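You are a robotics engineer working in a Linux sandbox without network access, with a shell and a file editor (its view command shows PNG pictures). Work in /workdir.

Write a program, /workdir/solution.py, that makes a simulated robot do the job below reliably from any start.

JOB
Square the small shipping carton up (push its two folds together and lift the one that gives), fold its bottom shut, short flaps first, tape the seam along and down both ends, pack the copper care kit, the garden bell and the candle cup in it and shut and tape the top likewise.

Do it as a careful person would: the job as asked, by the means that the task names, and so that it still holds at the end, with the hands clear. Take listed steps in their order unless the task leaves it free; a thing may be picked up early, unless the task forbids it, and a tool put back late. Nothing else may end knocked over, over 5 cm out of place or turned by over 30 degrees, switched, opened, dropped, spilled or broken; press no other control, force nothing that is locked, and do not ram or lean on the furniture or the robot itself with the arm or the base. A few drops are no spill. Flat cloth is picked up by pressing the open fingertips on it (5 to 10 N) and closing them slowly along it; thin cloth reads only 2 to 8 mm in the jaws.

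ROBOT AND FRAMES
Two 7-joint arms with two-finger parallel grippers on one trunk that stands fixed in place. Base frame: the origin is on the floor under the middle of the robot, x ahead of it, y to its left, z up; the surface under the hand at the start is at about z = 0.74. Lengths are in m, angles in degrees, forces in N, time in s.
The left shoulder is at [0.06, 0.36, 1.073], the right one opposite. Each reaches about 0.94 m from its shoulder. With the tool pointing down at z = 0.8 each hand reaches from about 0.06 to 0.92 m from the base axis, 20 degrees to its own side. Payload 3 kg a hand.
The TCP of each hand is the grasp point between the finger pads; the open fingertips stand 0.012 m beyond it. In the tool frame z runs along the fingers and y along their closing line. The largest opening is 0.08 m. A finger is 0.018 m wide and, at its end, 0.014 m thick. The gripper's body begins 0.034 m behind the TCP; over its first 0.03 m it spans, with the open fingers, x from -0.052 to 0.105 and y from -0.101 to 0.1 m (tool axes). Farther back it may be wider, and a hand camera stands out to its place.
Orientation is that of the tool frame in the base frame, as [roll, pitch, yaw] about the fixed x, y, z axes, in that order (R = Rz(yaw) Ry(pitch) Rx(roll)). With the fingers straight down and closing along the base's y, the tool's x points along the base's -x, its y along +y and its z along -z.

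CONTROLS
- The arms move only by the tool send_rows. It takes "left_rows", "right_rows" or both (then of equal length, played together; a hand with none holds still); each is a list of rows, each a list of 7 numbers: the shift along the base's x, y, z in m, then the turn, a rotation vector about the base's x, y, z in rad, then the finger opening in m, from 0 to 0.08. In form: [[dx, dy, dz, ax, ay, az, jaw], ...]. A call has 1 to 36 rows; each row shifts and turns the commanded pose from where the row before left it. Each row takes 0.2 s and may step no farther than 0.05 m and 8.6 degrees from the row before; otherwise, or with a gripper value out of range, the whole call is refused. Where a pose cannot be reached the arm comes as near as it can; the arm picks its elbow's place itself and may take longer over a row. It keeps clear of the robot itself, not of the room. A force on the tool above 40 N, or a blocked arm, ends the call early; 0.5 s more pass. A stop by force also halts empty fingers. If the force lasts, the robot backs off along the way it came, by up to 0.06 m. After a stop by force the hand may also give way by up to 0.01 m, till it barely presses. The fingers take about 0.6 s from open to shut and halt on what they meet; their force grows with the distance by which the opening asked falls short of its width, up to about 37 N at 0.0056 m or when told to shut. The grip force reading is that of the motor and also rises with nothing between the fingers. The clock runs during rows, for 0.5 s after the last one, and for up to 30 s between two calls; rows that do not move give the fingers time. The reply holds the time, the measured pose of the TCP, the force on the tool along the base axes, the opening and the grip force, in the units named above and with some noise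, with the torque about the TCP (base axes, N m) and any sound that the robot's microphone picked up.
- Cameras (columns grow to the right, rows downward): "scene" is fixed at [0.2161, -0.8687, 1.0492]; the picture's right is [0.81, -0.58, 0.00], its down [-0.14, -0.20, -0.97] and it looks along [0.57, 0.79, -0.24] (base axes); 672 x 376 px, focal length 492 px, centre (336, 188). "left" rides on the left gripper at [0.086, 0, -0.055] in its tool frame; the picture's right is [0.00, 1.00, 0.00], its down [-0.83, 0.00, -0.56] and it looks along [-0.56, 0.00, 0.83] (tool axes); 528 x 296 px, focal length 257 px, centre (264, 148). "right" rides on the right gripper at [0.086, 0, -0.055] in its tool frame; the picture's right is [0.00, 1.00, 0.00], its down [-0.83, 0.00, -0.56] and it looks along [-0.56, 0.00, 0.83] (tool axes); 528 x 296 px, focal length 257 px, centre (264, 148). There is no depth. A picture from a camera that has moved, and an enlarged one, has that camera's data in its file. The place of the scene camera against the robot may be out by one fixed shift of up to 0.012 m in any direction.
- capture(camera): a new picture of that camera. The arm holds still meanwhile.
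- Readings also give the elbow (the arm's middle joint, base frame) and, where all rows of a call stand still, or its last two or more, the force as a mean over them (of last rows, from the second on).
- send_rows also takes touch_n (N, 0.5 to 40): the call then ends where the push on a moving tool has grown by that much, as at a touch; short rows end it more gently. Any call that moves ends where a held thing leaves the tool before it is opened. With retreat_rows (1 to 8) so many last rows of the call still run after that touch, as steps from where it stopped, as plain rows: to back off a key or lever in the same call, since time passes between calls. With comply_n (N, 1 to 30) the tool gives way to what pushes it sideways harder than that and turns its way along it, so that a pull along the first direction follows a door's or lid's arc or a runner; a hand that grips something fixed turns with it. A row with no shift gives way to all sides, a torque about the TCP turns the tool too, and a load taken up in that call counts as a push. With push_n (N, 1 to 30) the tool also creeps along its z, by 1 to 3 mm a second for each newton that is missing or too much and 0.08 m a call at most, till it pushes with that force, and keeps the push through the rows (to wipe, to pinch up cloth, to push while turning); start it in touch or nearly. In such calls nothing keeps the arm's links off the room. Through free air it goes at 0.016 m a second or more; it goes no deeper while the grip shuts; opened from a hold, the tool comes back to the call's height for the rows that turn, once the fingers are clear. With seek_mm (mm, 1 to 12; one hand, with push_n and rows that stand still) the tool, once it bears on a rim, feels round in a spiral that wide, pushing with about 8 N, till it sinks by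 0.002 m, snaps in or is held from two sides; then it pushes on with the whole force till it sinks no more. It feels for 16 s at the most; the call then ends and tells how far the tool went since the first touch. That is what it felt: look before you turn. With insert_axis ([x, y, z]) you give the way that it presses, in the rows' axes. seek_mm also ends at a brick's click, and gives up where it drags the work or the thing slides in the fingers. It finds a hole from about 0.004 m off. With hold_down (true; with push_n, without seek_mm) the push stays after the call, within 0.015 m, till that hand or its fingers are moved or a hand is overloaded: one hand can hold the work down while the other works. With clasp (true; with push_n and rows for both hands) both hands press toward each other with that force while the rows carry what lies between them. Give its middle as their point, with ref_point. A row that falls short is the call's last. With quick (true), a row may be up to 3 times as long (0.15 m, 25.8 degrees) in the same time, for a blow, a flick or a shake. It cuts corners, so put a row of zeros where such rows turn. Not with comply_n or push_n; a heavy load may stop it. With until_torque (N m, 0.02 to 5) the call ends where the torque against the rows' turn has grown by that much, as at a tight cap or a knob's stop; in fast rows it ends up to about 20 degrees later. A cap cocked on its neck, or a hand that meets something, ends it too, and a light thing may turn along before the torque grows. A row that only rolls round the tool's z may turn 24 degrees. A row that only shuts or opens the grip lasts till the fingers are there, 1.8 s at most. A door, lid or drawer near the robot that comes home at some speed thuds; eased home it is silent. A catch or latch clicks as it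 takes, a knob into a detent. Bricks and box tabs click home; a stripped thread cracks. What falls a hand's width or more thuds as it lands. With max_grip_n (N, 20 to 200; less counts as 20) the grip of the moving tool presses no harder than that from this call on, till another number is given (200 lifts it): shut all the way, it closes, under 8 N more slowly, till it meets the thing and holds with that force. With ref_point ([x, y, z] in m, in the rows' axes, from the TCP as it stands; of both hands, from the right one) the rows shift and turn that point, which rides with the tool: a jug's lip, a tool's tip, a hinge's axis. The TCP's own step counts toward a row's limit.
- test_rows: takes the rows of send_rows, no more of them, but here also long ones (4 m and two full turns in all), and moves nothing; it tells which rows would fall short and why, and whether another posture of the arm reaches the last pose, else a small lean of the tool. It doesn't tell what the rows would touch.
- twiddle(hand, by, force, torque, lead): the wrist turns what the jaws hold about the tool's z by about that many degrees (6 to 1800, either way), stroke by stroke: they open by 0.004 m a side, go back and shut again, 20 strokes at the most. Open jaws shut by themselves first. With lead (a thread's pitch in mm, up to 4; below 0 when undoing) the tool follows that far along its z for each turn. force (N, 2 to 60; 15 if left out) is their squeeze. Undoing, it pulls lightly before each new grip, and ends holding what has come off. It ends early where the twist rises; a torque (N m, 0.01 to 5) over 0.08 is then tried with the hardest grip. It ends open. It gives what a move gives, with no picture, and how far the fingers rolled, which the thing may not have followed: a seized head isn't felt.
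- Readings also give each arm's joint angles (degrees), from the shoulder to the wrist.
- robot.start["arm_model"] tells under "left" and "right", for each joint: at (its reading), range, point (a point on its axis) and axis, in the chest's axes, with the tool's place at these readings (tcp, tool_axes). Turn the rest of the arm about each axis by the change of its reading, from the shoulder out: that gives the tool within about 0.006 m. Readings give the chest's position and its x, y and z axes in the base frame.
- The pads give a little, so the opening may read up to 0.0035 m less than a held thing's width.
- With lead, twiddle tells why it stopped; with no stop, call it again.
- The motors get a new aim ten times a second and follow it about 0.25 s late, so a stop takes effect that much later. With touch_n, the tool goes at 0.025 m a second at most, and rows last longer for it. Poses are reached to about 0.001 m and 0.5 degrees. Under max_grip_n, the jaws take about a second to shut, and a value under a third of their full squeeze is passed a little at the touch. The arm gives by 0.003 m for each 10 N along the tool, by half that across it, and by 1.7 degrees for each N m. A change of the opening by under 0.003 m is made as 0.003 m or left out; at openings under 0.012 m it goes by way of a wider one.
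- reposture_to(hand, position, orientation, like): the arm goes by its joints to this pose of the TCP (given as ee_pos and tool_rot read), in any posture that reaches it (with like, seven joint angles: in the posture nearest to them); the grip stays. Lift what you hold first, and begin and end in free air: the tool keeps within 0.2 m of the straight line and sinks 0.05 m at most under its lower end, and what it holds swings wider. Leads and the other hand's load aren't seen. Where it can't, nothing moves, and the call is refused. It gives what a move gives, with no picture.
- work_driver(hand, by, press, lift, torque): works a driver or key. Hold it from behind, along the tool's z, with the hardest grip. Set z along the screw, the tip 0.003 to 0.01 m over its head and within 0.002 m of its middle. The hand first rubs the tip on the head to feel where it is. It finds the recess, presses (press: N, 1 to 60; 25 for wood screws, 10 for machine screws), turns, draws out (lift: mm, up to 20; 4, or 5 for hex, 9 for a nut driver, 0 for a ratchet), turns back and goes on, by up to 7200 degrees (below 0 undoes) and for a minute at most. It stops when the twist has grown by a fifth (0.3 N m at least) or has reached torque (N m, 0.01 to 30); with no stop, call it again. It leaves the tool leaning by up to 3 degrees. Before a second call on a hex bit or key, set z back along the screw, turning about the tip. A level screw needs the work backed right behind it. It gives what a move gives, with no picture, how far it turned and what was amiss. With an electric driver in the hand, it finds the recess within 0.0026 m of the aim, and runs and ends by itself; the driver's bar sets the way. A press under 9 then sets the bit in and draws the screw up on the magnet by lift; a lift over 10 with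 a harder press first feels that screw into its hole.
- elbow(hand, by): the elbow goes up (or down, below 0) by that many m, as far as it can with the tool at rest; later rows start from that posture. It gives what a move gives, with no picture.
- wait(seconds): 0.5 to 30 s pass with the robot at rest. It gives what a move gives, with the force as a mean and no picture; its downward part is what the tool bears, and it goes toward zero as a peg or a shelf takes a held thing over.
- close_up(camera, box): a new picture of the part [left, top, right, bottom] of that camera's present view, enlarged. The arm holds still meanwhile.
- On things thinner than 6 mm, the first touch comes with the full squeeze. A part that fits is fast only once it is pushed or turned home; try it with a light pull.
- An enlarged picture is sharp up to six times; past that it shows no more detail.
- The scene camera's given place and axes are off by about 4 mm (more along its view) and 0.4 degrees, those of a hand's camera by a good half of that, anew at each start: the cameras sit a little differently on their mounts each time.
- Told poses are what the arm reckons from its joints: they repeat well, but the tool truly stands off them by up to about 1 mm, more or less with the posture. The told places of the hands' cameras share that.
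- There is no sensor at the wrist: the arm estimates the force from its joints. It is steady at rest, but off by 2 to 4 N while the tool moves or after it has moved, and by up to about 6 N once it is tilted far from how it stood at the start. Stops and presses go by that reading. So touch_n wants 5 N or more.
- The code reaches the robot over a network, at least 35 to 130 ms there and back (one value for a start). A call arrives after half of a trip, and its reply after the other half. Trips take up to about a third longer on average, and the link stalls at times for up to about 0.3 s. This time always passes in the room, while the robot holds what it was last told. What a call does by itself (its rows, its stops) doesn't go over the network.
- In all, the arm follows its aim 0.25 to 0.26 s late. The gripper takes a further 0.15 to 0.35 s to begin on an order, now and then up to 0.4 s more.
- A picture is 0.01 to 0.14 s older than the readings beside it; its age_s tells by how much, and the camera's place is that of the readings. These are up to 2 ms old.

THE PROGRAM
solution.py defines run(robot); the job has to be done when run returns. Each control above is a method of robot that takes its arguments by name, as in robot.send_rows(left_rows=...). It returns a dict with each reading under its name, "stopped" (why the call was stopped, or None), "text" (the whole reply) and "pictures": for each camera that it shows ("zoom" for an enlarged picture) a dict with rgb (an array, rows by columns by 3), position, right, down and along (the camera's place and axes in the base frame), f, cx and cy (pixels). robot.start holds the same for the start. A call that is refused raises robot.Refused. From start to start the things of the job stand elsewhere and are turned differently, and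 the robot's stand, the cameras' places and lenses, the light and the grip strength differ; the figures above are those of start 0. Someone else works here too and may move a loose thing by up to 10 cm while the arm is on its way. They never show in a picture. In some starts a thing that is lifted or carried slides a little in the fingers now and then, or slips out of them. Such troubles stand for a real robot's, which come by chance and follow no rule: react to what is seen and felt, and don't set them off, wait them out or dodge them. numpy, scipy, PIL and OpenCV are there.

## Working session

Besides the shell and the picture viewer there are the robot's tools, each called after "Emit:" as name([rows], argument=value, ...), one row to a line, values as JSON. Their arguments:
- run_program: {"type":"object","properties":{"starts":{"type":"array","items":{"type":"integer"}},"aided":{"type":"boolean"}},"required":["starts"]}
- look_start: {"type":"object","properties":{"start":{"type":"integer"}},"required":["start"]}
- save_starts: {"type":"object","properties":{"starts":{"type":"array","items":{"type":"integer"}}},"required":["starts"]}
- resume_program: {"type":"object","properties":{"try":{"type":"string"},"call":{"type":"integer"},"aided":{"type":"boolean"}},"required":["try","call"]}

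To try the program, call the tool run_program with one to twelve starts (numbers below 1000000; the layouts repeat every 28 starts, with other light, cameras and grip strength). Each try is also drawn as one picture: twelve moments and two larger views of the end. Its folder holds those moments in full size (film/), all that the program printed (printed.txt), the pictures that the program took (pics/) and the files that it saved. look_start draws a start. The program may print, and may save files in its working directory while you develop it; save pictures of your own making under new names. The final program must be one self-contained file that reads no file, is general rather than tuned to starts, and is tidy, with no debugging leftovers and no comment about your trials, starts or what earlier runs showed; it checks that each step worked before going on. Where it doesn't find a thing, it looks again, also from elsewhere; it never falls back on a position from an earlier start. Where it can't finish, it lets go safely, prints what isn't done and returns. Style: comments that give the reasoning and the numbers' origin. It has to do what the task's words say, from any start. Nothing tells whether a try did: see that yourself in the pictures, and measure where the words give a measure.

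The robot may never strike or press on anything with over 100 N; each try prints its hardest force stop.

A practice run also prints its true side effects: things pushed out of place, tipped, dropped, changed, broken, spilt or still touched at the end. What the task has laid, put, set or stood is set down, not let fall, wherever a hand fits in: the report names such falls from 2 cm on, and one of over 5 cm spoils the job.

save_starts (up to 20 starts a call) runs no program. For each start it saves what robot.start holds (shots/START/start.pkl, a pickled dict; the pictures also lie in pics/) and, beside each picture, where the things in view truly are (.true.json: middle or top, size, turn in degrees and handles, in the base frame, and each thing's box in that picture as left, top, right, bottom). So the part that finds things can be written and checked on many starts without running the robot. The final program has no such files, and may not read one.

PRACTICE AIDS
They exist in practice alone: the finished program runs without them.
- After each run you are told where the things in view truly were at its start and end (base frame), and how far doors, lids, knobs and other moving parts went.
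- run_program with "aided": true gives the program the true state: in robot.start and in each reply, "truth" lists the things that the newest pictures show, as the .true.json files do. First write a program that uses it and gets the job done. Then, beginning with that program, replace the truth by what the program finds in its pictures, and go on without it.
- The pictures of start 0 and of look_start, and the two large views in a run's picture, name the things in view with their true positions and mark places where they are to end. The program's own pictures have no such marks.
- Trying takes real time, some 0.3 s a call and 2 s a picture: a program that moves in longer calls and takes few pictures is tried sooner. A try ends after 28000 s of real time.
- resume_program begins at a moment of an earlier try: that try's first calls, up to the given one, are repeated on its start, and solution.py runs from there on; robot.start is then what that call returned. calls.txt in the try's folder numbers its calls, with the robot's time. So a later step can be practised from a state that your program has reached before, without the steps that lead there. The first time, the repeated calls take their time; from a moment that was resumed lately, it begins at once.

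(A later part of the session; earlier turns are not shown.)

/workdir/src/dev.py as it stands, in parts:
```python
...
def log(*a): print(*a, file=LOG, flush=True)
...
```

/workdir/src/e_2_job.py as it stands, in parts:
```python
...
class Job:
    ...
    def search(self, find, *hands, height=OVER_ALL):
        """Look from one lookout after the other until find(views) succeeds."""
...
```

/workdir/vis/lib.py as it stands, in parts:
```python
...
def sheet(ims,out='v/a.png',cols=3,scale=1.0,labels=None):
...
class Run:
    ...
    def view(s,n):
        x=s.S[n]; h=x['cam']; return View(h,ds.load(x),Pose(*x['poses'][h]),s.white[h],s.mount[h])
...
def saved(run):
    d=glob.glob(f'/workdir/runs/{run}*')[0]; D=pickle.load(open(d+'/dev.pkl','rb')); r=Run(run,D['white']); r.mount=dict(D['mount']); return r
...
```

```bash
cd /workdir && cat src/dev.py tools/build.py tools/lg.sh tools/ds.py; cat vis/lib.py vis/t13.py
```

```text
# ======================= development only =======================
import pickle, base64, traceback, sys
np.set_printoptions(precision=4, suppress=True, linewidth=200)
LOG = open('log.txt', 'w')
def log(*a): print(*a, file=LOG, flush=True)
def fm(v, n=1): return '(' + ' '.join(f'{x:.{n}f}' for x in v) + ')'
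class Spy:
    """counts calls, logs readings, keeps the truth"""
    def __init__(s, robot, n0):
        s.r = robot; s.start = robot.start; s.Refused = robot.Refused; s.n = n0; s.truth = {}; s.shots = []; s.step = ''; s.job = None; s.fresh = {}
    def __getattr__(s, name):
        f = getattr(s.r, name)
        def call(**kw):
            s.n += 1
            r = f(**kw)
            fr = sys._getframe(1); who = []
            while fr:
                if isinstance(fr.f_locals.get('self'), Job) and fr.f_code.co_name not in ('both', 'approach', 'rise_and_fly', 'search', 'confirm_box', 'find', 'attempt', '<lambda>'): who.append(f'{fr.f_code.co_name}:{fr.f_lineno}')
                fr = fr.f_back
            who = '<'.join(who[:2])
            for t in r.get('truth') or []:
                k = t['name'].replace('small shipping carton', 'c').strip(); s.truth[k] = t; s.fresh[k] = s.n
            if name in ('capture', 'close_up'):
                a = s.job.arms
                s.shots.append(dict(n=s.n, cam=kw['camera'], step=s.step, who=who, truth=r.get('truth'), poses={h: tuple(a.pose(h)) for h in HANDS}))
            elif 'left_ee_pos' in r:
                hs = [h for h in HANDS if h + '_rows' in kw or kw.get('hand') == h] or HANDS
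                extra = [l for l in r['text'].split('\n') if not l.startswith(('left_', 'right_', 'chest', 'time', 'left joints', 'right joints', 'stops so far'))]
                if name != 'test_rows':
                    log(f"{s.n} [{r['time']:.0f}] {who}", *[f"{h[0].upper()} p{fm(r[h+'_ee_pos'],3)} F{fm(r[h+'_ft_force'],0)} {'T'+fm(r[h+'_torque'],2)+' ' if DEV.get('T') else ''}g{r[h+'_finger_gap']*1000:.1f}{'/%.0f' % r[h+'_grip_force'] if DEV.get('T') else ''} q{fm(r[h+'_joint angles'],0)}" for h in hs], ' | '.join(extra)[:300])
            return r
        return call
NAMES = {'kit': 'copper care kit', 'bell': 'garden bell', 'cup': 'candle cup'}
def true_flat(T):
    t = T['c']; yaw = wrap(t['yaw'] + 180)
    return Box('lying', at_height(vec(*t['centre']) - 0.075 * heading(yaw), TABLE), yaw, FLAT_SHEAR)
def true_box(T, guess):
    F = vec(*T['c']['centre']); yaw = guess.yaw + wrap(T['c']['yaw'] - guess.yaw, 180)
    s = heading(yaw); n = EZ if guess.stance == 'lying' else heading(yaw + 90)
    toleft = -heading(T['c']['yaw'])
    W = {k: vec(*T[f'c {k} wall']['centre']) for k in ('left', 'right', 'back') if f'c {k} wall' in T}
    th = next((T[f'c {k} wall']['now'] if k != 'back' else 180 - T[f'c {k} wall']['now'] for k in W), 90.0)
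    sg = np.sign(((next(iter(W.values())) if W else guess.centre + 0.07 * EZ) - F) @ n)
    lp = sg * n * sin(th) - toleft * cos(th)
    cs = [F + HALF_SHORT * lp] + [w + {'left': -HALF_LONG * toleft, 'right': HALF_LONG * toleft, 'back': -HALF_SHORT * lp}[k] for k, w in W.items()]
    c = np.mean(cs, 0); shear = np.degrees(np.arcsin(sg * lp @ s))
    end = 'top' if guess.stance == 'upright' else 'bottom'
    names = ['left', 'right'][::int(np.sign(toleft @ s))] + ['back', 'front'][::int(sg)]
    return Box(guess.stance, at_height(c, TABLE), yaw, shear, tuple(T.get(f'c {w} {end} flap', {}).get('now', g) for w, g in zip(names, guess.flaps)))
def true_good(T, name):
    t = T[NAMES[name]]
    return Good(name, at_height(t['centre'], TABLE), t['yaw'] if name == 'kit' else 0.0)
def true_gun(T):
    t = T['red tape gun']; return Gun(vec(*t['handles'][0]), rot(EZ, t['yaw']))
def sbox(b): return f'{b.stance} {fm(b.centre[:2],4)} yaw {b.yaw:.1f} shear {b.shear:.1f} flaps {fm(b.flaps,0)}'
class TruthEyes: pass
def watch(job, spy):
    """log each vision result beside the truth"""
    E = job.eyes
    def recent(): return {k: t for k, t in spy.truth.items() if spy.n - spy.fresh[k] < 3}
    def diff(a, b): return f'err {fm((a.centre - b.centre)[:2] * 1000)} {wrap(a.yaw - b.yaw, 180):.1f}'
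    def show(name, r, a):
        T = recent(); met = f' met {getattr(E, "met", 0):.2f}'
        if name in ('find_flat', 'calibrate'): return sbox(r) + (' ' + diff(r, true_flat(T)) if 'c' in T else '') + (' mounts ' + ' '.join(fm(E.mount[h] * 1000) for h in HANDS) if name == 'calibrate' else '')
        if name == 'find_box':
            t = true_box(T, r) if 'c' in T else None
            return sbox(r) + met + (f' {diff(r, t)} true shear {t.shear:.1f} flaps {fm(t.flaps, 0)} tilt {T["c"]["tilt"]}' if t else '')
        if name == 'find_good': return f'{r.name} {fm(r.centre[:2], 4)} {r.yaw:.0f} {"TIPPED" * r.tipped}' + met + (f' {diff(r, true_good(T, r.name))} tilt {T[NAMES[r.name]]["tilt"]}' if NAMES[r.name] in T else '')
        if name == 'find_gun':
            t = true_gun(T) if 'red tape gun' in T else None
            return f'{fm(r.p[:2], 4)} {azimuth(r.R[:, 0]):.1f}' + met + (f' err {fm((r.place(GUN_GRIP.p) - t.place(GUN_GRIP.p)) * 1000)} {wrap(azimuth(r.R[:, 0]) - azimuth(t.R[:, 0])):.1f}' if t else '')
        if name == 'find_slide': return fm(r * (1000, 1000, 1)) + met
        return str(r)
    def wrapped(name):
        f = getattr(E, name)
        def call(*a):
            try: r = f(*a)
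            except Trouble as e: log('   >', name, 'TROUBLE', e, f'met {getattr(E, "met", 0):.2f}'); raise
            try: log('   >', name, show(name, r, a))
            except Exception as e: log('   >', name, r, repr(e))
            return r
        return call
    for name in ('find_table', 'find_flat', 'calibrate', 'find_box', 'has_moved', 'short_flap_angles', 'is_taped', 'is_in_box', 'find_good', 'find_gun', 'find_slide'): setattr(E, name, wrapped(name))
    rec = job.recover
    def recover():
        log('!! recover', traceback.format_exc().strip().split('\n')[-1]); rec()
        if DEV.get('once'): raise RuntimeError('once')
    job.recover = recover
def plain(v):
    if hasattr(v, '_fields'): return ('NT', type(v).__name__, [plain(x) for x in v])
    if isinstance(v, dict): return {k: plain(x) for k, x in v.items()}
    return v
def unplain(v):
    if isinstance(v, tuple) and len(v) == 3 and isinstance(v[0], str) and v[0] == 'NT': return globals()[v[1]](*[unplain(x) for x in v[2]])
    if isinstance(v, dict): return {k: unplain(x) for k, x in v.items()}
    return v
def run(robot):
    st = pickle.loads(base64.b64decode(DEV['state'])) if DEV.get('state') else None
    spy = Spy(robot, st['n'] if st else 0); job = spy.job = Job(spy); states = {}; watch(job, spy)
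    if st:
        job.__dict__.update(unplain(st['job'])); job.eyes.mount = st['mount']; job.eyes.white = st['white']
        for h in HANDS: job.arms.aim[h] = job.arms.aim[h]._replace(jaw=st['jaw'][h])
    try:
        if DEV.get('exp'):
            spy.n = DEV.get('n', spy.n); i = -1; experiment(job, spy)
        for i, (name, step) in enumerate(job.steps()):
            if DEV.get('exp') or st and i < st['i']: continue
            states[i] = dict(i=i, n=spy.n, mount=dict(job.eyes.mount), white=dict(job.eyes.white), jaw={h: job.arms.aim[h].jaw for h in HANDS}, job=plain({k: v for k, v in job.__dict__.items() if k not in ('arms', 'eyes', 'recover')}))
            if i >= DEV.get('stop', 99): break
            spy.step = f'{i} {name}'; log(f'== {i} {name} (call {spy.n})')
            if not job.attempt(name, step): raise RuntimeError('gave up')
        print('ok', i, 'calls', spy.n)
    except Exception as e:
        print('FAILED', spy.step, 'call', spy.n, repr(e)[:150]); log(traceback.format_exc())
    pickle.dump(dict(states=states, shots=spy.shots, white=job.eyes.white, mount=job.eyes.mount), open('dev.pkl', 'wb'))
#!/usr/bin/env python3
"""build.py [truth] [stop=N] [from=RUN:STEP] [final]"""
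import sys,glob,pickle,base64,os
os.chdir('/workdir'); a=sys.argv[1:]; DEV={}
for x in a:
    if x.startswith('stop='): DEV['stop']=int(x[5:])
    elif x.startswith('from='):
        r,i=x[5:].split(':'); d=glob.glob(f'runs/{r}*')[0]; st=pickle.load(open(d+'/dev.pkl','rb'))['states'][int(i)]
        DEV['state']=base64.b64encode(pickle.dumps(st)).decode(); print('resume',os.path.basename(d),'call',st['n'])
    elif x.startswith('exp='): EXP=open(x[4:]).read(); DEV['exp']=True
    elif '=' in x: DEV[x.split('=')[0]]=eval(x.split('=')[1])
    else: DEV[x]=True
s=''.join(open(f).read() for f in sorted(glob.glob('src/[a-y]_*.py')))
if not DEV.get('final'): s+=f'\nDEV={DEV!r}\n'+open('src/dev.py').read()
if DEV.get('exp'): s+=EXP
compile(s,'solution.py','exec'); open('solution.py','w').write(s)
#!/bin/bash
# log of a run: lg.sh [run-prefix] [from-regex] ; joints dropped unless Q=1
cd /workdir; d=$(ls -d runs/${1:-}* | tail -1)
if [ -n "$2" ]; then sed -n "/$2/,\$p" $d/log.txt; else cat $d/log.txt; fi | if [ -z "$Q" ]; then sed -E 's/ q\([^)]*\)//g'; else cat; fi | sed -E 's/0\.([0-9]{3})/.\1/g' | cut -c1-260
import glob,pickle,json,os,re,numpy as np
from PIL import Image
def shots(run):
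    d=glob.glob(f'/workdir/runs/{run}*')[0] if not os.path.isdir(run) else run
    S=pickle.load(open(d+'/dev.pkl','rb'))['shots']
    F=sorted((f for f in glob.glob(d+'/pics/*.png') if not os.path.basename(f).startswith('000_')),key=lambda f:int(os.path.basename(f).split('_')[0]))
    F=F[len(F)-len(S):]
    for s,f in zip(S,F):
        assert s['cam'] in f or 'zoom' in f,(s['cam'],f); s['file']=f; s['run']=os.path.basename(d)
    return S
def load(s):
    m=json.load(open(s['file'][:-4]+'.json')); m['rgb']=np.array(Image.open(s['file']).convert('RGB')); return m
if __name__=='__main__':
    import sys; from mont import mont
    S=shots(sys.argv[1])
    if len(sys.argv)==2: print(' '.join(f"{s['n']}{s['cam'][0]}" for s in S))
    else:
        T=[s for n in sys.argv[4:] for s in S if s['n']==int(n)]
        mont([s['file'] for s in T],'/workdir/v/a.png',int(sys.argv[2]),float(sys.argv[3]),[f"{s['n']} {s['cam']} {s['who']}" for s in T])
import sys,glob,json,os,pickle,time
sys.path.insert(0,'/workdir/tools'); os.chdir('/workdir')
import ds
from PIL import Image
SRC=''.join(open(f).read() for f in sorted(glob.glob('/workdir/src/[a-y]_*.py')))
exec(SRC)
np.set_printoptions(precision=4,suppress=True,linewidth=200)
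_d=open('/workdir/src/dev.py').read()
exec(_d[_d.index("NAMES = "):_d.index("class TruthEyes")])
def fm(v, n=1): return '(' + ' '.join(f'{x:.{n}f}' for x in v) + ')'
def tdict(*truths):
    return {t['name'].replace('small shipping carton','c').strip():t for T in truths for t in (T or [])}
def loadpic(f):
    m=json.load(open(f[:-4]+'.json')); m['rgb']=np.array(Image.open(f).convert('RGB')); return m
def proj(m,P):
    d=np.atleast_2d(P)-np.array(m['position']); z=d@np.array(m['along'])
    return np.stack([m['cx']+m['f']*(d@np.array(m['right']))/z, m['cy']+m['f']*(d@np.array(m['down']))/z],1)
def sheet(ims,out='v/a.png',cols=3,scale=1.0,labels=None):
    ims=[cv2.resize(i,None,fx=scale,fy=scale,interpolation=cv2.INTER_AREA if scale<1 else cv2.INTER_CUBIC) if scale!=1 else i.copy() for i in ims]
    h=max(i.shape[0] for i in ims); w=max(i.shape[1] for i in ims); R=(len(ims)+cols-1)//cols
    M=np.zeros((h*R,w*cols,3),np.uint8)
    for k,i in enumerate(ims):
        if i.ndim==2: i=np.dstack([i]*3)
        i=np.ascontiguousarray(i)
        if labels: cv2.putText(i,str(labels[k]),(3,12),0,0.4,(255,255,0),1)
        M[(k//cols)*h:(k//cols)*h+i.shape[0],(k%cols)*w:(k%cols)*w+i.shape[1]]=i
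    Image.fromarray(M).save(out)
def white_of(m):
    rgb=m['rgb']+4.0; xs,ys=np.meshgrid(np.arange(0.6,0.87,0.01),np.arange(-0.6,0.26,0.01)); p=proj(m,np.column_stack([xs.ravel(),ys.ravel(),np.full(xs.size,0.74)])).astype(int)
    p=p[(p[:,0]>=0)&(p[:,0]<528)&(p[:,1]>=0)&(p[:,1]<210)]; c=rgb[p[:,1],p[:,0]]; c=c[np.log(c[:,0]/c[:,2])<0.5]
    return np.median(c/c[:,1:2],0)*np.median(c[:,1])
class Run:
    def __init__(s,run,white=None):
        s.S={x['n']:x for x in ds.shots(run)}; s.mount={h:np.zeros(6) for h in HANDS}
        s.white=white or {h:white_of(ds.load(next(x for x in s.S.values() if x['cam']==h))) for h in HANDS if any(x['cam']==h for x in s.S.values())}
    def view(s,n):
        x=s.S[n]; h=x['cam']; return View(h,ds.load(x),Pose(*x['poses'][h]),s.white[h],s.mount[h])
    def views(s,*ns): return [s.view(n) for n in ns]
    def T(s,*ns): return tdict(*[s.S[n]['truth'] for n in ns])
def overlay(v,shapes,k=2,crop=None,wire=False):
    im=cv2.resize(v.picture['rgb'],None,fx=k,fy=k,interpolation=cv2.INTER_CUBIC)
    P=lambda p:(int(round(((p[0]+0.5)*k-0.5)*16)),int(round(((p[1]+0.5)*k-0.5)*16)))
    allp=[]
    for colour,shape in shapes.items():
        e,b,sp,n=v.outline(shape)
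        if not len(sp): continue
        o=v.edges(sp,n,colour,2); allp.append(sp)
        for p,x in zip(sp,o): cv2.circle(im,P(p),12,(0,255,0) if abs(x)<1.5 else (255,0,255),-1,cv2.LINE_AA,4)
        if wire:
            for part in shape: cv2.polylines(im,[np.array([P(p) for p in cv2.convexHull(v.project(part).astype(np.float32))[:,0]])],True,(0,255,255),1,cv2.LINE_AA,4)
    if crop is None:
        for c in cv2.findContours((cv2.resize(v.free,None,fx=k,fy=k)<0.5).astype(np.uint8),cv2.RETR_LIST,cv2.CHAIN_APPROX_SIMPLE)[0]: cv2.polylines(im,[c],True,(0,0,255),1)
    else:
        allp=allp or [v.project(np.vstack(next(iter(shapes.values()))))]
        a=np.vstack(allp); c=(a.min(0)+a.max(0))/2*k; w,h=crop; x=int(np.clip(c[0]-w/2,0,im.shape[1]-w)); y=int(np.clip(c[1]-h/2,0,im.shape[0]-h)); im=im[y:y+h,x:x+w]
    return im
def calibrated(run,src=None):
    r=Run(src or run); ns=[n for n,s in r.S.items() if 'calibrate' in s['who'] and s['cam']!='scene']; t=true_flat(r.T(*ns))
    x,q=fit(r.views(*ns),lambda x:{'brown':t._replace(centre=vec(x[0],x[1],TABLE),yaw=x[2]).shape()},[*t.centre[:2],t.yaw]+[0]*12,[0.02,0.02,5]+([0.005]*3+[0.002,0.002,0.003])*2,lambda x:{'left':x[3:9],'right':x[9:15]})
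    R=Run(run,r.white); R.mount={'left':x[3:9],'right':x[9:15]}; return R
def saved(run):
    d=glob.glob(f'/workdir/runs/{run}*')[0]; D=pickle.load(open(d+'/dev.pkl','rb')); r=Run(run,D['white']); r.mount=dict(D['mount']); return r
class FakeArms:
    def __init__(s,x): s.x=x
    def pose(s,h): return Pose(*s.x['poses'][h])
def eyes_at(r,n):
    E=Eyes(None,FakeArms(r.S[n])); E.shoot=lambda *h:[r.view(n)]; E.mount=r.mount; return E
exec(open('/workdir/vis/lib.py').read())
D=[]
for d in sorted(glob.glob('runs/069*')+glob.glob('runs/07*')):
    P=pickle.load(open(d+'/dev.pkl','rb')); r=Run('/workdir/'+d,P['white']); r.mount=dict(P['mount'])
    for n,s in r.S.items():
        t=r.T(n).get('red tape gun')
        if 'grip_on_gun' in s['who'] and t:
            p,R,_=s['poses']['right']; G=R@GUN_GRIP.R.T; o=p-G@GUN_GRIP.p
            H=G.T@(vec(*t['handles'][0])-o); C=G.T@(vec(*t['centre'])-o)
            turn=np.degrees((H[2]-C[2])/(C[0]-H[0])); z=H[2]+(C[2]-H[2])*0.062/(C[0]-H[0])
            D.append((d[5:],r,n,H[0],z,turn))
tip=lambda z,turn:(z-0.175*np.radians(turn))*1000
for NEAREST in [float(a) for a in sys.argv[1:]]:
    rows=[]; bad=[]
    for k,(d,r,n,hx,z,turn) in enumerate(D):
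        if abs(turn)<2.5 and k%4 and len(sys.argv)>2: continue
        E=eyes_at(r,n)
        try: x=E.find_slide(GUN_GRIP)
        except Trouble: bad.append(f'{d[4:]}:{n} x{hx*1000:.0f} t{turn:.1f} m{E.met:.2f} r{E.roll:.2f}'); continue
        rows.append((turn,(x[0]-hx)*1000,(x[1]-z)*1000,x[2]-turn,tip(x[1],x[2])-tip(z,turn),E.met,E.roll))
    A=np.array(rows)
    for nm,m in (('small',abs(A[:,0])<2.5),('big',abs(A[:,0])>=2.5)): print(NEAREST,nm,m.sum(),'mean',fm(A[m,1:].mean(0),1),'sd',fm(A[m,1:5].std(0),1),'max',fm(abs(A[m,1:5]).max(0),1),'min',fm(A[m,5:].min(0),2))
    print('  bad',bad)
```

```bash
cd /workdir && nproc && (for v in 0.010 0.012 0.014 0.016; do (python3 vis/t13.py $v > /tmp/t13_$v.txt 2>&1 &) ; done; sleep 100; cat /tmp/t13_0.01*.txt)
```

```text
2
0.01 small 139 mean (0.9 -0.5 0.1 -0.8 0.9 0.8) sd (1.1 0.7 0.3 1.3) max (3.5 2.7 0.8 3.8) min (0.59 0.41)
0.01 big 8 mean (-1.0 0.1 -0.8 2.5 0.7 0.7) sd (1.8 1.6 0.9 4.4) max (4.1 2.7 2.4 10.0) min (0.41 0.47)
  bad ['start26:160 x0 t8.0 m0.12 r0.60', 'start26:165 x0 t7.5 m0.07 r0.42', 'start26:215 x1 t8.3 m0.11 r0.63', 'start26:219 x1 t8.5 m0.10 r0.56', 'start26:247 x0 t8.1 m0.11 r0.55', 'start26:251 x1 t8.9 m0.11 r0.56', 'start26:290 x2 t9.2 m0.10 r0.64', 'start26:294 x1 t8.5 m0.11 r0.58', 'start7:354 x73 t-4.5 m0.08 r0.00']
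0.012 small 139 mean (0.9 -0.5 0.1 -0.8 0.9 0.8) sd (1.1 0.7 0.3 1.3) max (3.6 2.7 0.7 4.1) min (0.57 0.41)
0.012 big 8 mean (-1.1 0.2 -0.8 2.7 0.7 0.7) sd (1.7 1.6 0.9 4.4) max (4.0 2.5 2.3 9.5) min (0.41 0.48)
  bad ['start26:160 x0 t8.0 m0.17 r0.59', 'start26:165 x0 t7.5 m0.09 r0.31', 'start26:215 x1 t8.3 m0.13 r0.59', 'start26:219 x1 t8.5 m0.09 r0.58', 'start26:247 x0 t8.1 m0.11 r0.56', 'start26:251 x1 t8.9 m0.11 r0.55', 'start26:290 x2 t9.2 m0.09 r0.63', 'start26:294 x1 t8.5 m0.11 r0.59', 'start7:354 x73 t-4.5 m0.08 r0.00']
0.014 small 139 mean (0.9 -0.5 0.1 -0.8 0.9 0.8) sd (1.1 0.7 0.3 1.3) max (3.5 2.7 0.8 3.6) min (0.57 0.41)
0.014 big 14 mean (-3.6 1.6 -1.2 5.3 0.5 0.7) sd (3.7 2.4 1.2 6.0) max (11.9 6.3 4.1 18.8) min (0.25 0.48)
  bad ['start26:219 x1 t8.5 m0.21 r0.58', 'start26:251 x1 t8.9 m0.19 r0.56', 'start7:354 x73 t-4.5 m0.08 r0.00']
0.016 small 139 mean (0.9 -0.5 0.1 -0.8 0.9 0.8) sd (1.1 0.7 0.3 1.3) max (3.5 2.7 0.8 3.3) min (0.57 0.41)
0.016 big 15 mean (0.6 0.4 -0.7 2.4 0.5 0.7) sd (2.6 1.5 1.0 4.4) max (4.5 2.6 2.3 9.7) min (0.25 0.47)
  bad ['start26:251 x1 t8.9 m0.24 r0.59', 'start7:354 x73 t-4.5 m0.08 r0.00']
```

```bash
cd /workdir && cat > vis/t17.py <<'E'
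exec(open('/workdir/vis/lib.py').read())
ims=[];lab=[]
for run,ns in (('071_start26',(160,219,251,290)),('071_start7',None),('071_start18',None)):
    r=saved(run)
    ns=ns or [n for n,s in r.S.items() if 'grip_on_gun' in s['who']][1:2]
    for n in ns:
        v=r.view(n); im=(np.clip(v.picture['rgb']/255.,0,1)**0.6*255).astype(np.uint8); ims.append(im); lab.append(f'{run} {n}')
sheet(ims,'v/a.png',2,1.3,lab)
E
python3 vis/t17.py
```

```text
(no output)
```

View /workdir/v/a.png

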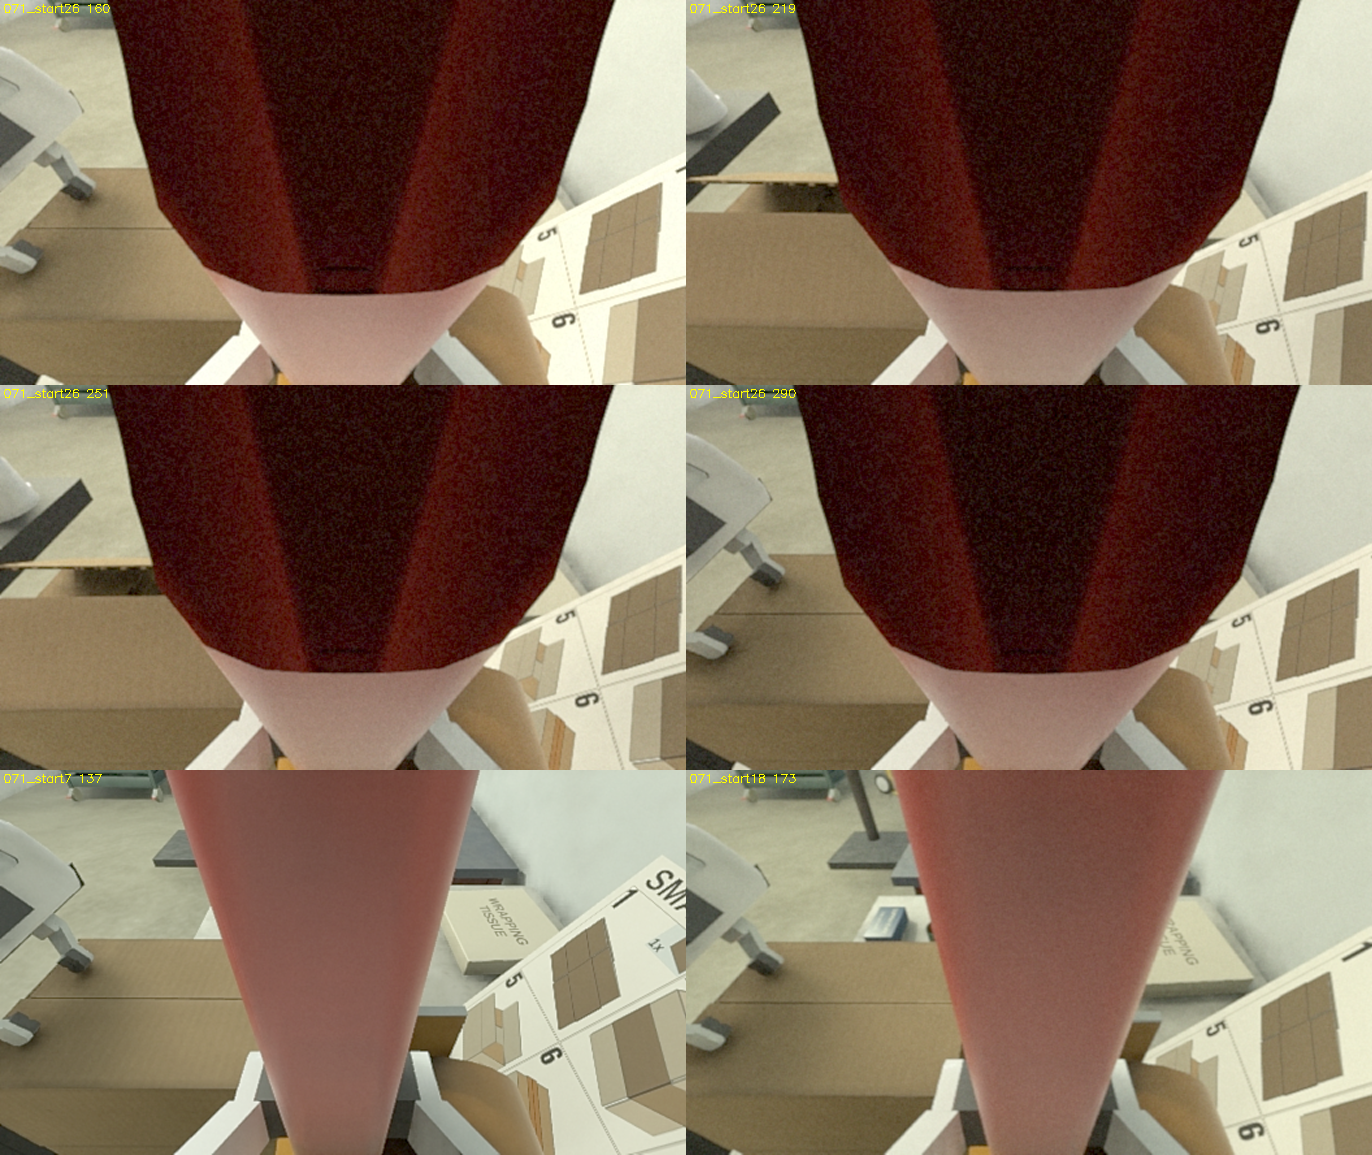

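```bash
cd /workdir && tools/lg.sh 071_start7 '== 15' | head -42 | cut -c1-200; echo; tools/lg.sh 071_start15 '== 15' | head -40 | cut -c1-200
```

```text
== 15 tape the top (call 313)
314 [563] hold_seam:1575<seal:1558 L p(.600 -.099 .968) F(-1 -0 -1) g80.1 
   > has_moved False
317 [566] hold_seam:1577<seal:1558 L p(.600 -.100 .883) F(1 0 7) g69.9 
318 [568] hold_seam:1578<seal:1558 L p(.600 -.100 .869) F(-1 3 20) g58.7 
   > has_moved False
321 [571] take_gun:1588<seal:1559 R p(.619 -.480 1.166) F(-1 -1 -1) g80.1 
   > find_gun (.6791 -.5903) 10.0 met 0.91 err (-0.9 -0.3 0.0) -0.0
323 [574] take_gun:1589<seal:1559 R p(.740 -.579 .869) F(-1 0 -1) g50.0 
   > find_gun (.6786 -.5899) 9.7 met 0.87 err (-1.3 -0.3 0.0) -0.3
325 [575] take_gun:1591<seal:1559 R p(.740 -.579 .809) F(-0 1 -1) g50.0 
326 [577] take_gun:1592<seal:1559 R p(.740 -.579 .769) F(-0 -2 -1) g50.0 
327 [579] take_gun:1594<seal:1559 R p(.740 -.580 .769) F(1 -1 1) g21.9 
   > find_slide (1.9 -1.3 0.4) met 0.98
329 [582] take_gun:1599<seal:1559 R p(.740 -.579 .889) F(-1 -0 -5) g21.9 
330 [588] tape:1645<seal:1560 R p(.835 -.238 .980) F(-2 -2 -6) g21.9 
   > find_slide (0.4 -1.0 3.5) met 0.64
332 [590] tape:1650<seal:1560 R p(.845 -.097 .982) F(-2 -1 0) g22.3 
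333 [591] tape:1653<seal:1560 R p(.840 -.098 .982) F(4 -1 5) g23.0 
334 [593] tape:1654<seal:1560 R p(.834 -.098 1.021) F(2 -1 -9) g24.0 
335 [595] tape:1656<seal:1560 R p(.814 -.098 1.047) F(2 0 -7) g23.6 
336 [597] tape:1659<seal:1560 R p(.812 -.098 1.039) F(3 0 -6) g23.6 
337 [598] tape:1659<seal:1560 R p(.812 -.098 1.035) F(2 1 -7) g23.6 
338 [599] tape:1659<seal:1560 R p(.812 -.098 1.032) F(3 0 -6) g23.6 
339 [600] tape:1659<seal:1560 R p(.812 -.098 1.029) F(3 0 -6) g23.6 
340 [603] tape:1664<seal:1560 R p(.734 -.098 1.028) F(7 1 -5) g33.2 
341 [604] tape:1667<seal:1560 L p(.570 -.099 .910) F(-0 0 1) g59.8 heard: rip
342 [608] tape:1668<seal:1560 L p(.698 -.038 .902) F(-0 0 1) g59.7 
343 [609] tape:1669<seal:1560 L p(.696 -.038 .876) F(0 -1 4) g59.8 
344 [611] tape:1670<seal:1560 L p(.697 -.038 .862) F(-1 -2 4) g60.2 
345 [616] tape:1671<seal:1560 R p(.604 -.098 1.026) F(-0 -0 -8) g21.9 heard: snap
346 [624] tape:1673<seal:1560 R p(.424 -.098 .961) F(0 1 -7) g21.9 
347 [628] tape:1673<seal:1560 R p(.379 -.097 .884) F(-2 1 -5) g22.1 
348 [630] tape:1674<seal:1560 R p(.392 -.098 .885) F(-3 1 -7) g22.1 
349 [631] tape:1675<seal:1560 R p(.393 -.097 .855) F(-2 0 -7) g22.1 
350 [637] tape:1677<seal:1560 R p(.480 -.098 1.092) F(-1 -0 -8) g21.9 
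351 [638] tape:1678<seal:1560 L p(.698 .012 .921) F(1 1 -1) g59.7 
352 [642] rest:1073<tape:1679 L p(.536 .072 1.202) F(2 -1 1) g79.7 
353 [646] rest:1076<tape:1679 L p(.537 .072 1.202) F(-1 -2 -2) g79.7 
   > find_slide TROUBLE the gun does not sit in the fingers as it should met 0.08
355 [648] put_gun_back:1617<seal:1561 R p(.551 -.397 1.151) F(-2 -1 -8) g21.9 
356 [652] put_gun_back:1619<seal:1561 R p(.739 -.578 .918) F(-1 1 -5) g21.9 

== 15 tape the top (call 347)
348 [623] hold_seam:1575<seal:1558 L p(.600 -.102 .968) F(1 0 0) g80.1 
   > has_moved False
351 [626] hold_seam:1577<seal:1558 L p(.600 -.102 .883) F(2 0 9) g69.7 
352 [628] hold_seam:1578<seal:1558 L p(.600 -.102 .869) F(-1 2 18) g59.3 
   > has_moved False
355 [631] take_gun:1588<seal:1559 R p(.618 -.480 1.166) F(-1 1 -2) g80.1 
   > find_gun (.6258 -.6734) 8.9 met 0.95
357 [634] take_gun:1589<seal:1559 R p(.687 -.663 .869) F(-2 2 0) g49.9 
   > find_gun (.6262 -.6723) 8.5 met 0.85 err (-0.7 1.2 0.0) -0.5
359 [635] take_gun:1591<seal:1559 R p(.688 -.663 .810) F(-2 1 -1) g49.9 
360 [638] take_gun:1592<seal:1559 R p(.688 -.664 .769) F(-1 0 -2) g49.9 
361 [639] take_gun:1594<seal:1559 R p(.687 -.663 .769) F(-2 1 -0) g21.8 
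   > find_slide (1.0 -0.7 0.2) met 0.98
363 [642] take_gun:1599<seal:1559 R p(.687 -.663 .889) F(-0 2 -5) g21.8 
364 [649] tape:1645<seal:1560 R p(.834 -.239 .980) F(-2 4 -1) g21.8 
   > find_slide (0.2 -0.5 0.0) met 0.85
366 [651] tape:1650<seal:1560 R p(.845 -.099 .980) F(-3 3 -0) g21.8 
367 [652] tape:1653<seal:1560 R p(.840 -.099 .979) F(3 2 -0) g22.9 
368 [654] tape:1654<seal:1560 R p(.835 -.099 1.025) F(4 5 -1) g23.4 
369 [656] tape:1656<seal:1560 R p(.814 -.098 1.047) F(-1 3 -3) g21.8 
370 [658] tape:1659<seal:1560 R p(.811 -.098 1.041) F(0 2 4) g21.8 
371 [661] tape:1664<seal:1560 R p(.733 -.100 1.041) F(0 2 7) g21.8 
372 [662] tape:1667<seal:1560 L p(.570 -.101 .909) F(0 0 -0) g59.8 
373 [666] tape:1668<seal:1560 L p(.697 -.040 .902) F(2 -1 -1) g59.8 
374 [668] tape:1669<seal:1560 L p(.697 -.040 .876) F(1 -0 -0) g59.8 
375 [669] tape:1670<seal:1560 L p(.698 -.039 .869) F(-3 -0 18) g59.5 
376 [674] tape:1671<seal:1560 R p(.604 -.103 1.040) F(-2 1 7) g21.8 
377 [682] tape:1673<seal:1560 R p(.425 -.105 .974) F(-2 2 -0) g21.8 
378 [686] tape:1673<seal:1560 R p(.379 -.105 .897) F(-3 2 1) g21.8 
379 [688] tape:1674<seal:1560 R p(.389 -.104 .897) F(-12 2 2) g21.8 
380 [689] tape:1675<seal:1560 R p(.390 -.105 .867) F(-14 2 1) g21.8 
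381 [695] tape:1677<seal:1560 R p(.481 -.103 1.104) F(-2 5 -1) g21.8 
382 [696] tape:1678<seal:1560 L p(.697 .010 .920) F(3 -1 0) g59.8 
383 [699] rest:1073<tape:1679 L p(.537 .072 1.201) F(1 -2 0) g79.8 
384 [702] rest:1076<tape:1679 L p(.537 .072 1.201) F(2 -1 -0) g79.8 
   > find_slide (2.6 -0.6 -4.9) met 0.93
386 [705] put_gun_back:1617<seal:1561 R p(.551 -.401 1.149) F(-0 4 0) g21.8 
387 [709] put_gun_back:1619<seal:1561 R p(.687 -.662 .918) F(-2 1 -5) g21.8 
388 [711] set_down:1229<put_gun_back:1620 R p(.688 -.664 .794) F(1 1 -5) g21.8 
```

```bash
cd /workdir && cat > tools/tp.py <<'E'
import glob,re,sys
for d in sorted(sum((glob.glob(f'/workdir/runs/{r}*') for r in sys.argv[1:]),[])):
    L=open(d+'/log.txt').read().split('\n'); out=None; step=''
    for i,l in enumerate(L):
        if l.startswith('=='): step=l.split()[1]
        if 'find_slide' in l and ' tape:' in L[i-1] and (out is None):
            out=[d.split('/')[-1][:3]+'/'+d.split('start')[-1],step,l.split('find_slide')[1].split('met')[0].strip()[:16]]; base=None; continue
        if out is None: continue
        m=re.search(r' tape:\d+<\S+ R p\((.*?)\) F\((.*?)\).* g([\d.]+)',l)
        if m and len(out)<8:
            F=[int(x) for x in m[2].split()]; base=base or F
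            out.append(f"{F[0]-base[0]:+d},{F[1]-base[1]:+d},{F[2]-base[2]:+d} {float(m[3])-21.8:.1f} "+'r'*l.count('rip')+'S'*l.count('snap'))
        elif 'find_slide' in l and ' tape:' in L[i-1]: out.append('['+l.split('find_slide')[1].split('met')[0].strip()[:16]+']')
        elif not l.startswith('   >') and ' tape:' not in l and 'tape:' not in l or l.startswith('!!'):
            print(*out[:3],'|',' | '.join(out[4:]), '||', l.split('find_slide')[1][:18] if 'find_slide' in l else ''); out=None
        elif 'find_slide' in l: print(*out[:3],'|',' | '.join(out[4:]),'||',l.split('find_slide')[1][:18]); out=None
E
python3 tools/tp.py 069 070 071
```

```text
069/0 6 (-0.1 -0.7 -0.7) | +9,+2,+0 0.2 r | +7,-2,-2 1.4 r | +1,+1,-1 0.2  | +1,+0,+7 0.2 r ||  (1.3 -1.6 -0.5) m
069/0 15 (0.7 -1.3 0.2) | +7,-1,-1 0.6 r | +7,-1,+0 1.4 r | +2,+0,-2 0.2 r | +1,+1,+6 0.2  ||  (1.8 -1.0 -0.1) m
069/17 6 (0.8 -1.6 0.5) | +4,+1,+1 1.1 r | +5,-1,-1 1.8 r | +1,+0,+1 0.2  | +0,+1,+9 0.2 r ||  (1.2 -1.0 -0.9) m
069/17 15 (0.2 -2.1 0.6) | +6,+3,+1 0.8 r | +3,+0,+0 1.7 r | -2,+2,+3 0.2  | +0,+2,+9 0.2 r ||  (0.3 -0.6 -0.2) m
069/5 6 (-0.1 -1.5 0.3) | +4,+0,+1 1.0 r | +5,+0,-1 2.0 r | +0,+0,+0 0.0  | -1,+0,+9 0.0 r ||  (0.9 -1.0 -0.5) m
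069/5 15 (-1.7 -0.2 -0.1) | +7,+1,+2 1.0 r | +5,+1,-1 2.0 r | +3,-2,+0 0.3  | +3,+0,+10 0.3 r ||  (2.1 0.4 -1.4) me
069/9 6 (-0.6 0.2 -0.2) | +7,+1,+0 0.5 r | +8,+1,-1 1.2 r | +2,+1,-1 0.1  | +2,+0,+3 0.1 r ||  (-0.2 0.3 -0.2) m
069/9 15 (0.1 0.2 0.0) | +8,+1,-1 0.5 r | +8,-2,+0 1.2 r | +2,+1,-2 0.1  | +2,+0,+6 0.1 r ||  (1.7 0.7 -0.3) me
070/1 6 (-1.2 1.3 -1.0) | +6,+1,+3 0.8 r | +6,+1,-1 1.2 r | +0,-1,+2 0.0  | +2,+1,+12 0.0 r ||  (2.4 0.8 -0.8) me
070/1 15 (-0.6 0.0 0.3) | +6,+0,+0 0.4 r | +7,-1,-2 1.2 r | +1,-1,+1 0.0 r | +1,+0,+6 0.0  ||  (-1.1 1.6 -0.5) m
070/10 6 (-1.6 0.8 -0.9) | +5,-1,+3 0.7 r | +5,-1,+1 1.6 r | +0,+0,+3 0.1  | +3,+0,+9 0.1 r ||  (0.1 -0.2 -0.5) m
070/10 15 (-0.4 1.0 0.1) | +6,-1,+0 0.7 r | +6,+0,+0 1.6 r | +0,-2,+0 0.1 r | +0,-1,+7 0.1  ||  (1.7 1.2 -0.2) me
070/11 6 (-2.0 0.3 -0.8) | +6,+0,+3 0.5 r | +5,+1,-1 1.2 r | +1,+1,+1 0.2 r | +2,+0,+10 0.2  ||  (-2.9 -1.0 -0.2) 
070/11 15 (-0.3 -1.3 -0.0) | +8,+0,+0 0.5 r | +8,+0,+0 1.2 r | +1,+0,-2 0.2  | +2,+0,+6 0.2 r ||  (-3.1 -0.5 -0.7) 
070/12 6 (-1.5 -0.5 -0.5) | +5,-1,+0 1.1 r | +5,-2,+0 1.9 r | +0,+0,+1 0.3  | +1,+0,+8 0.3 r ||  (1.2 -0.8 -0.8) m
070/12 15 (-0.8 0.1 0.0) | +6,+1,-2 1.1 r | +5,+1,-2 1.9 r | +1,+1,-2 0.3 r | +1,+1,+7 0.3  ||  (1.6 0.5 -0.4) me
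070/14 6 (-2.6 1.0 -0.5) | +7,+2,+1 1.1 r | +7,+1,-1 2.1 r | +1,-1,-2 0.2  | +4,+0,+8 0.2 r ||  (1.2 0.0 -1.0) me
070/14 15 (-2.6 -0.9 1.7) | +3,+1,-2 1.1 r | +4,-1,-1 1.8 r | -1,-1,-2 0.2  | -1,-1,+6 0.2 r ||  (-0.3 -0.4 0.8) m
070/2 6 (0.9 -0.1 0.2) | +4,+1,-1 1.1 r | +4,+0,-2 2.0 r | +1,+1,-1 0.2  | +0,+1,+7 0.2 r ||  (4.8 -1.2 -0.4) m
070/2 15 (0.2 -1.5 0.1) | +4,+1,+1 1.2 r | +3,+0,+0 2.1 r | +1,+0,+1 0.2  | +0,+1,+10 0.2 r ||  (3.7 -1.3 -0.9) m
070/3 6 (0.9 -1.6 0.2) | +7,+1,+1 0.8 r | +7,+0,-2 1.4 r | +2,+0,+0 0.2 r | +2,+1,+10 0.2  ||  (3.1 -1.6 0.1) me
070/3 15 (1.4 -1.1 0.3) | +8,+0,+0 0.8 r | +8,+0,-2 1.4 r | +1,+1,-1 0.2  | +2,+0,+9 0.2 r ||  (2.7 -0.7 -0.2) m
070/4 6 (-0.7 -1.4 -0.7) | +9,+0,+1 0.3 r | +9,+0,+0 1.0 r | +1,+1,+1 0.0 r | +1,-1,+9 0.0  ||  (1.3 -1.4 -0.6) m
070/4 15 (-1.0 -1.2 4.2) | +7,-1,+0 0.3 r | +7,+0,+1 1.0 r | -1,-1,+0 0.0  | -1,-1,+7 0.0 r ||  (-1.7 0.5 2.8) me
070/7 6 TROUBLE the gun  |  || 
070/8 6 (0.4 -1.7 0.5) | +6,+0,+2 0.6 r | +6,-2,-1 1.3 r | -1,+1,+1 0.0 r | +2,+2,+9 0.0  ||  (3.5 -2.3 0.8) me
070/8 15 (0.4 -1.4 -0.5) | +6,+0,+1 0.6 r | +6,+0,+1 1.7 r | +0,-1,+1 0.0  | -2,+0,+8 0.0 r ||  (2.2 -1.4 -0.5) m
071/15 6 (1.7 -0.8 0.1) | +8,+2,-1 0.8 r | +7,+1,-1 1.6 r | +0,+2,-1 0.0 r | +0,+2,+9 0.0  ||  (2.9 -0.8 -0.0) m
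071/15 15 (0.2 -0.5 0.0) | +6,-1,+0 1.1  | +7,+2,-1 1.6  | +2,+0,-3 0.0  | +3,-1,+4 0.0  ||  (2.6 -0.6 -4.9) m
071/15 15 (0.8 0.1 -0.1) | +6,+1,-1 0.8  | +5,-2,+2 1.6  | +0,+1,+0 0.0 r | +1,+1,+9 0.0  ||  (3.5 -0.8 -3.1) m
071/18 6 (1.2 -1.8 0.0) | +8,-1,-1 0.6 r | +7,-1,-1 1.3 r | +1,+1,+0 0.1 r | +0,+1,+9 0.1  ||  (1.2 -1.5 -0.1) m
071/18 15 (2.1 -1.3 0.1) | +5,-1,+0 0.6 r | +5,+0,-1 1.3 r | +0,+1,+1 0.1 r | -1,-1,+8 0.1  ||  (1.6 -0.7 -0.6) m
071/19 6 (-0.2 0.5 0.1) | +6,-1,-1 0.6 r | +4,+0,-1 1.5 r | +1,-1,-1 0.2  | +0,+2,+6 0.2 r ||  (1.4 0.7 -0.2) me
071/19 15 (0.4 -1.4 0.4) | +6,+1,+1 0.6 r | +4,+0,-3 1.5 r | +0,+0,-1 0.2 r | +0,+0,+8 0.2  ||  (2.1 -0.7 -0.2) m
071/20 6 (0.3 1.0 -0.6) | +5,+2,+2 1.1 r | +6,+2,-1 1.8 r | +2,+2,+1 0.2 r | +2,+1,+9 0.2  ||  (1.8 1.0 -1.0) me
071/20 15 (0.5 -1.1 0.5) | +6,+2,+1 1.2 r | +5,+2,-1 2.0 r | +1,+2,+0 0.2  | +1,+1,+7 0.2 r ||  (1.3 0.1 -0.7) me
071/21 6 (0.2 -1.3 -0.2) | +4,+0,+0 0.8 r | +5,-1,-2 1.9 r | +1,+0,-1 0.3  | +1,-1,+10 0.3 r ||  (3.3 -0.4 -0.6) m
071/21 15 (-2.0 -0.9 0.8) | +6,+0,+0 0.8 r | +4,+0,-2 1.6 r | +2,+0,+0 0.3  | +3,+1,+7 0.3 r ||  (3.0 -0.2 0.0) me
071/23 6 (0.5 -1.2 0.1) | +6,+0,+3 1.0 r | +8,+1,+1 1.7 r | +0,+0,+1 0.0  | +2,+0,+7 0.0 r ||  (2.9 -1.6 -0.5) m
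071/23 15 (2.3 -2.4 0.8) | +4,+0,-3 1.0 r | +4,-2,-4 1.7 r | -2,+0,-2 0.0 r | -1,-2,+5 0.0  ||  (3.7 -1.9 -2.1) m
071/26 6 TROUBLE the gun  |  || 
071/26 6 TROUBLE the gun  |  || 
071/26 6 TROUBLE the gun  |  || 
071/26 6 TROUBLE the gun  |  || 
071/6 6 (-2.4 0.6 0.1) | +5,+1,+0 0.8 r | +4,+2,-1 2.0 r | +0,+1,+0 0.0  | +1,+2,+7 0.0 r ||  (0.4 -0.5 -0.2) m
071/6 15 (-0.7 -0.7 0.5) | +5,+1,+0 0.8 r | +3,+0,-1 1.6 r | +0,+1,+0 0.0  | -1,+1,+5 0.0  ||  (1.0 -0.3 0.1) me
071/7 6 (1.5 -1.1 0.3) | +5,+0,+0 1.2 r | +2,-1,-2 1.8 r | -2,+0,-1 0.1  | +1,+0,+9 0.1 r ||  (3.6 -0.6 -0.6) m
071/7 15 (0.4 -1.0 3.5) | +6,+0,+5 1.2  | +4,+0,-9 2.2  | +4,+1,-7 1.8  | +5,+1,-6 1.8  ||  TROUBLE the gun d
071/7 15 (1.0 -0.5 0.5) | +6,+0,+0 1.3 r | +4,+1,-1 2.2 r | +1,+1,-1 0.1  | +3,+1,+7 0.1 r ||  (3.3 -0.4 -0.7) m
```

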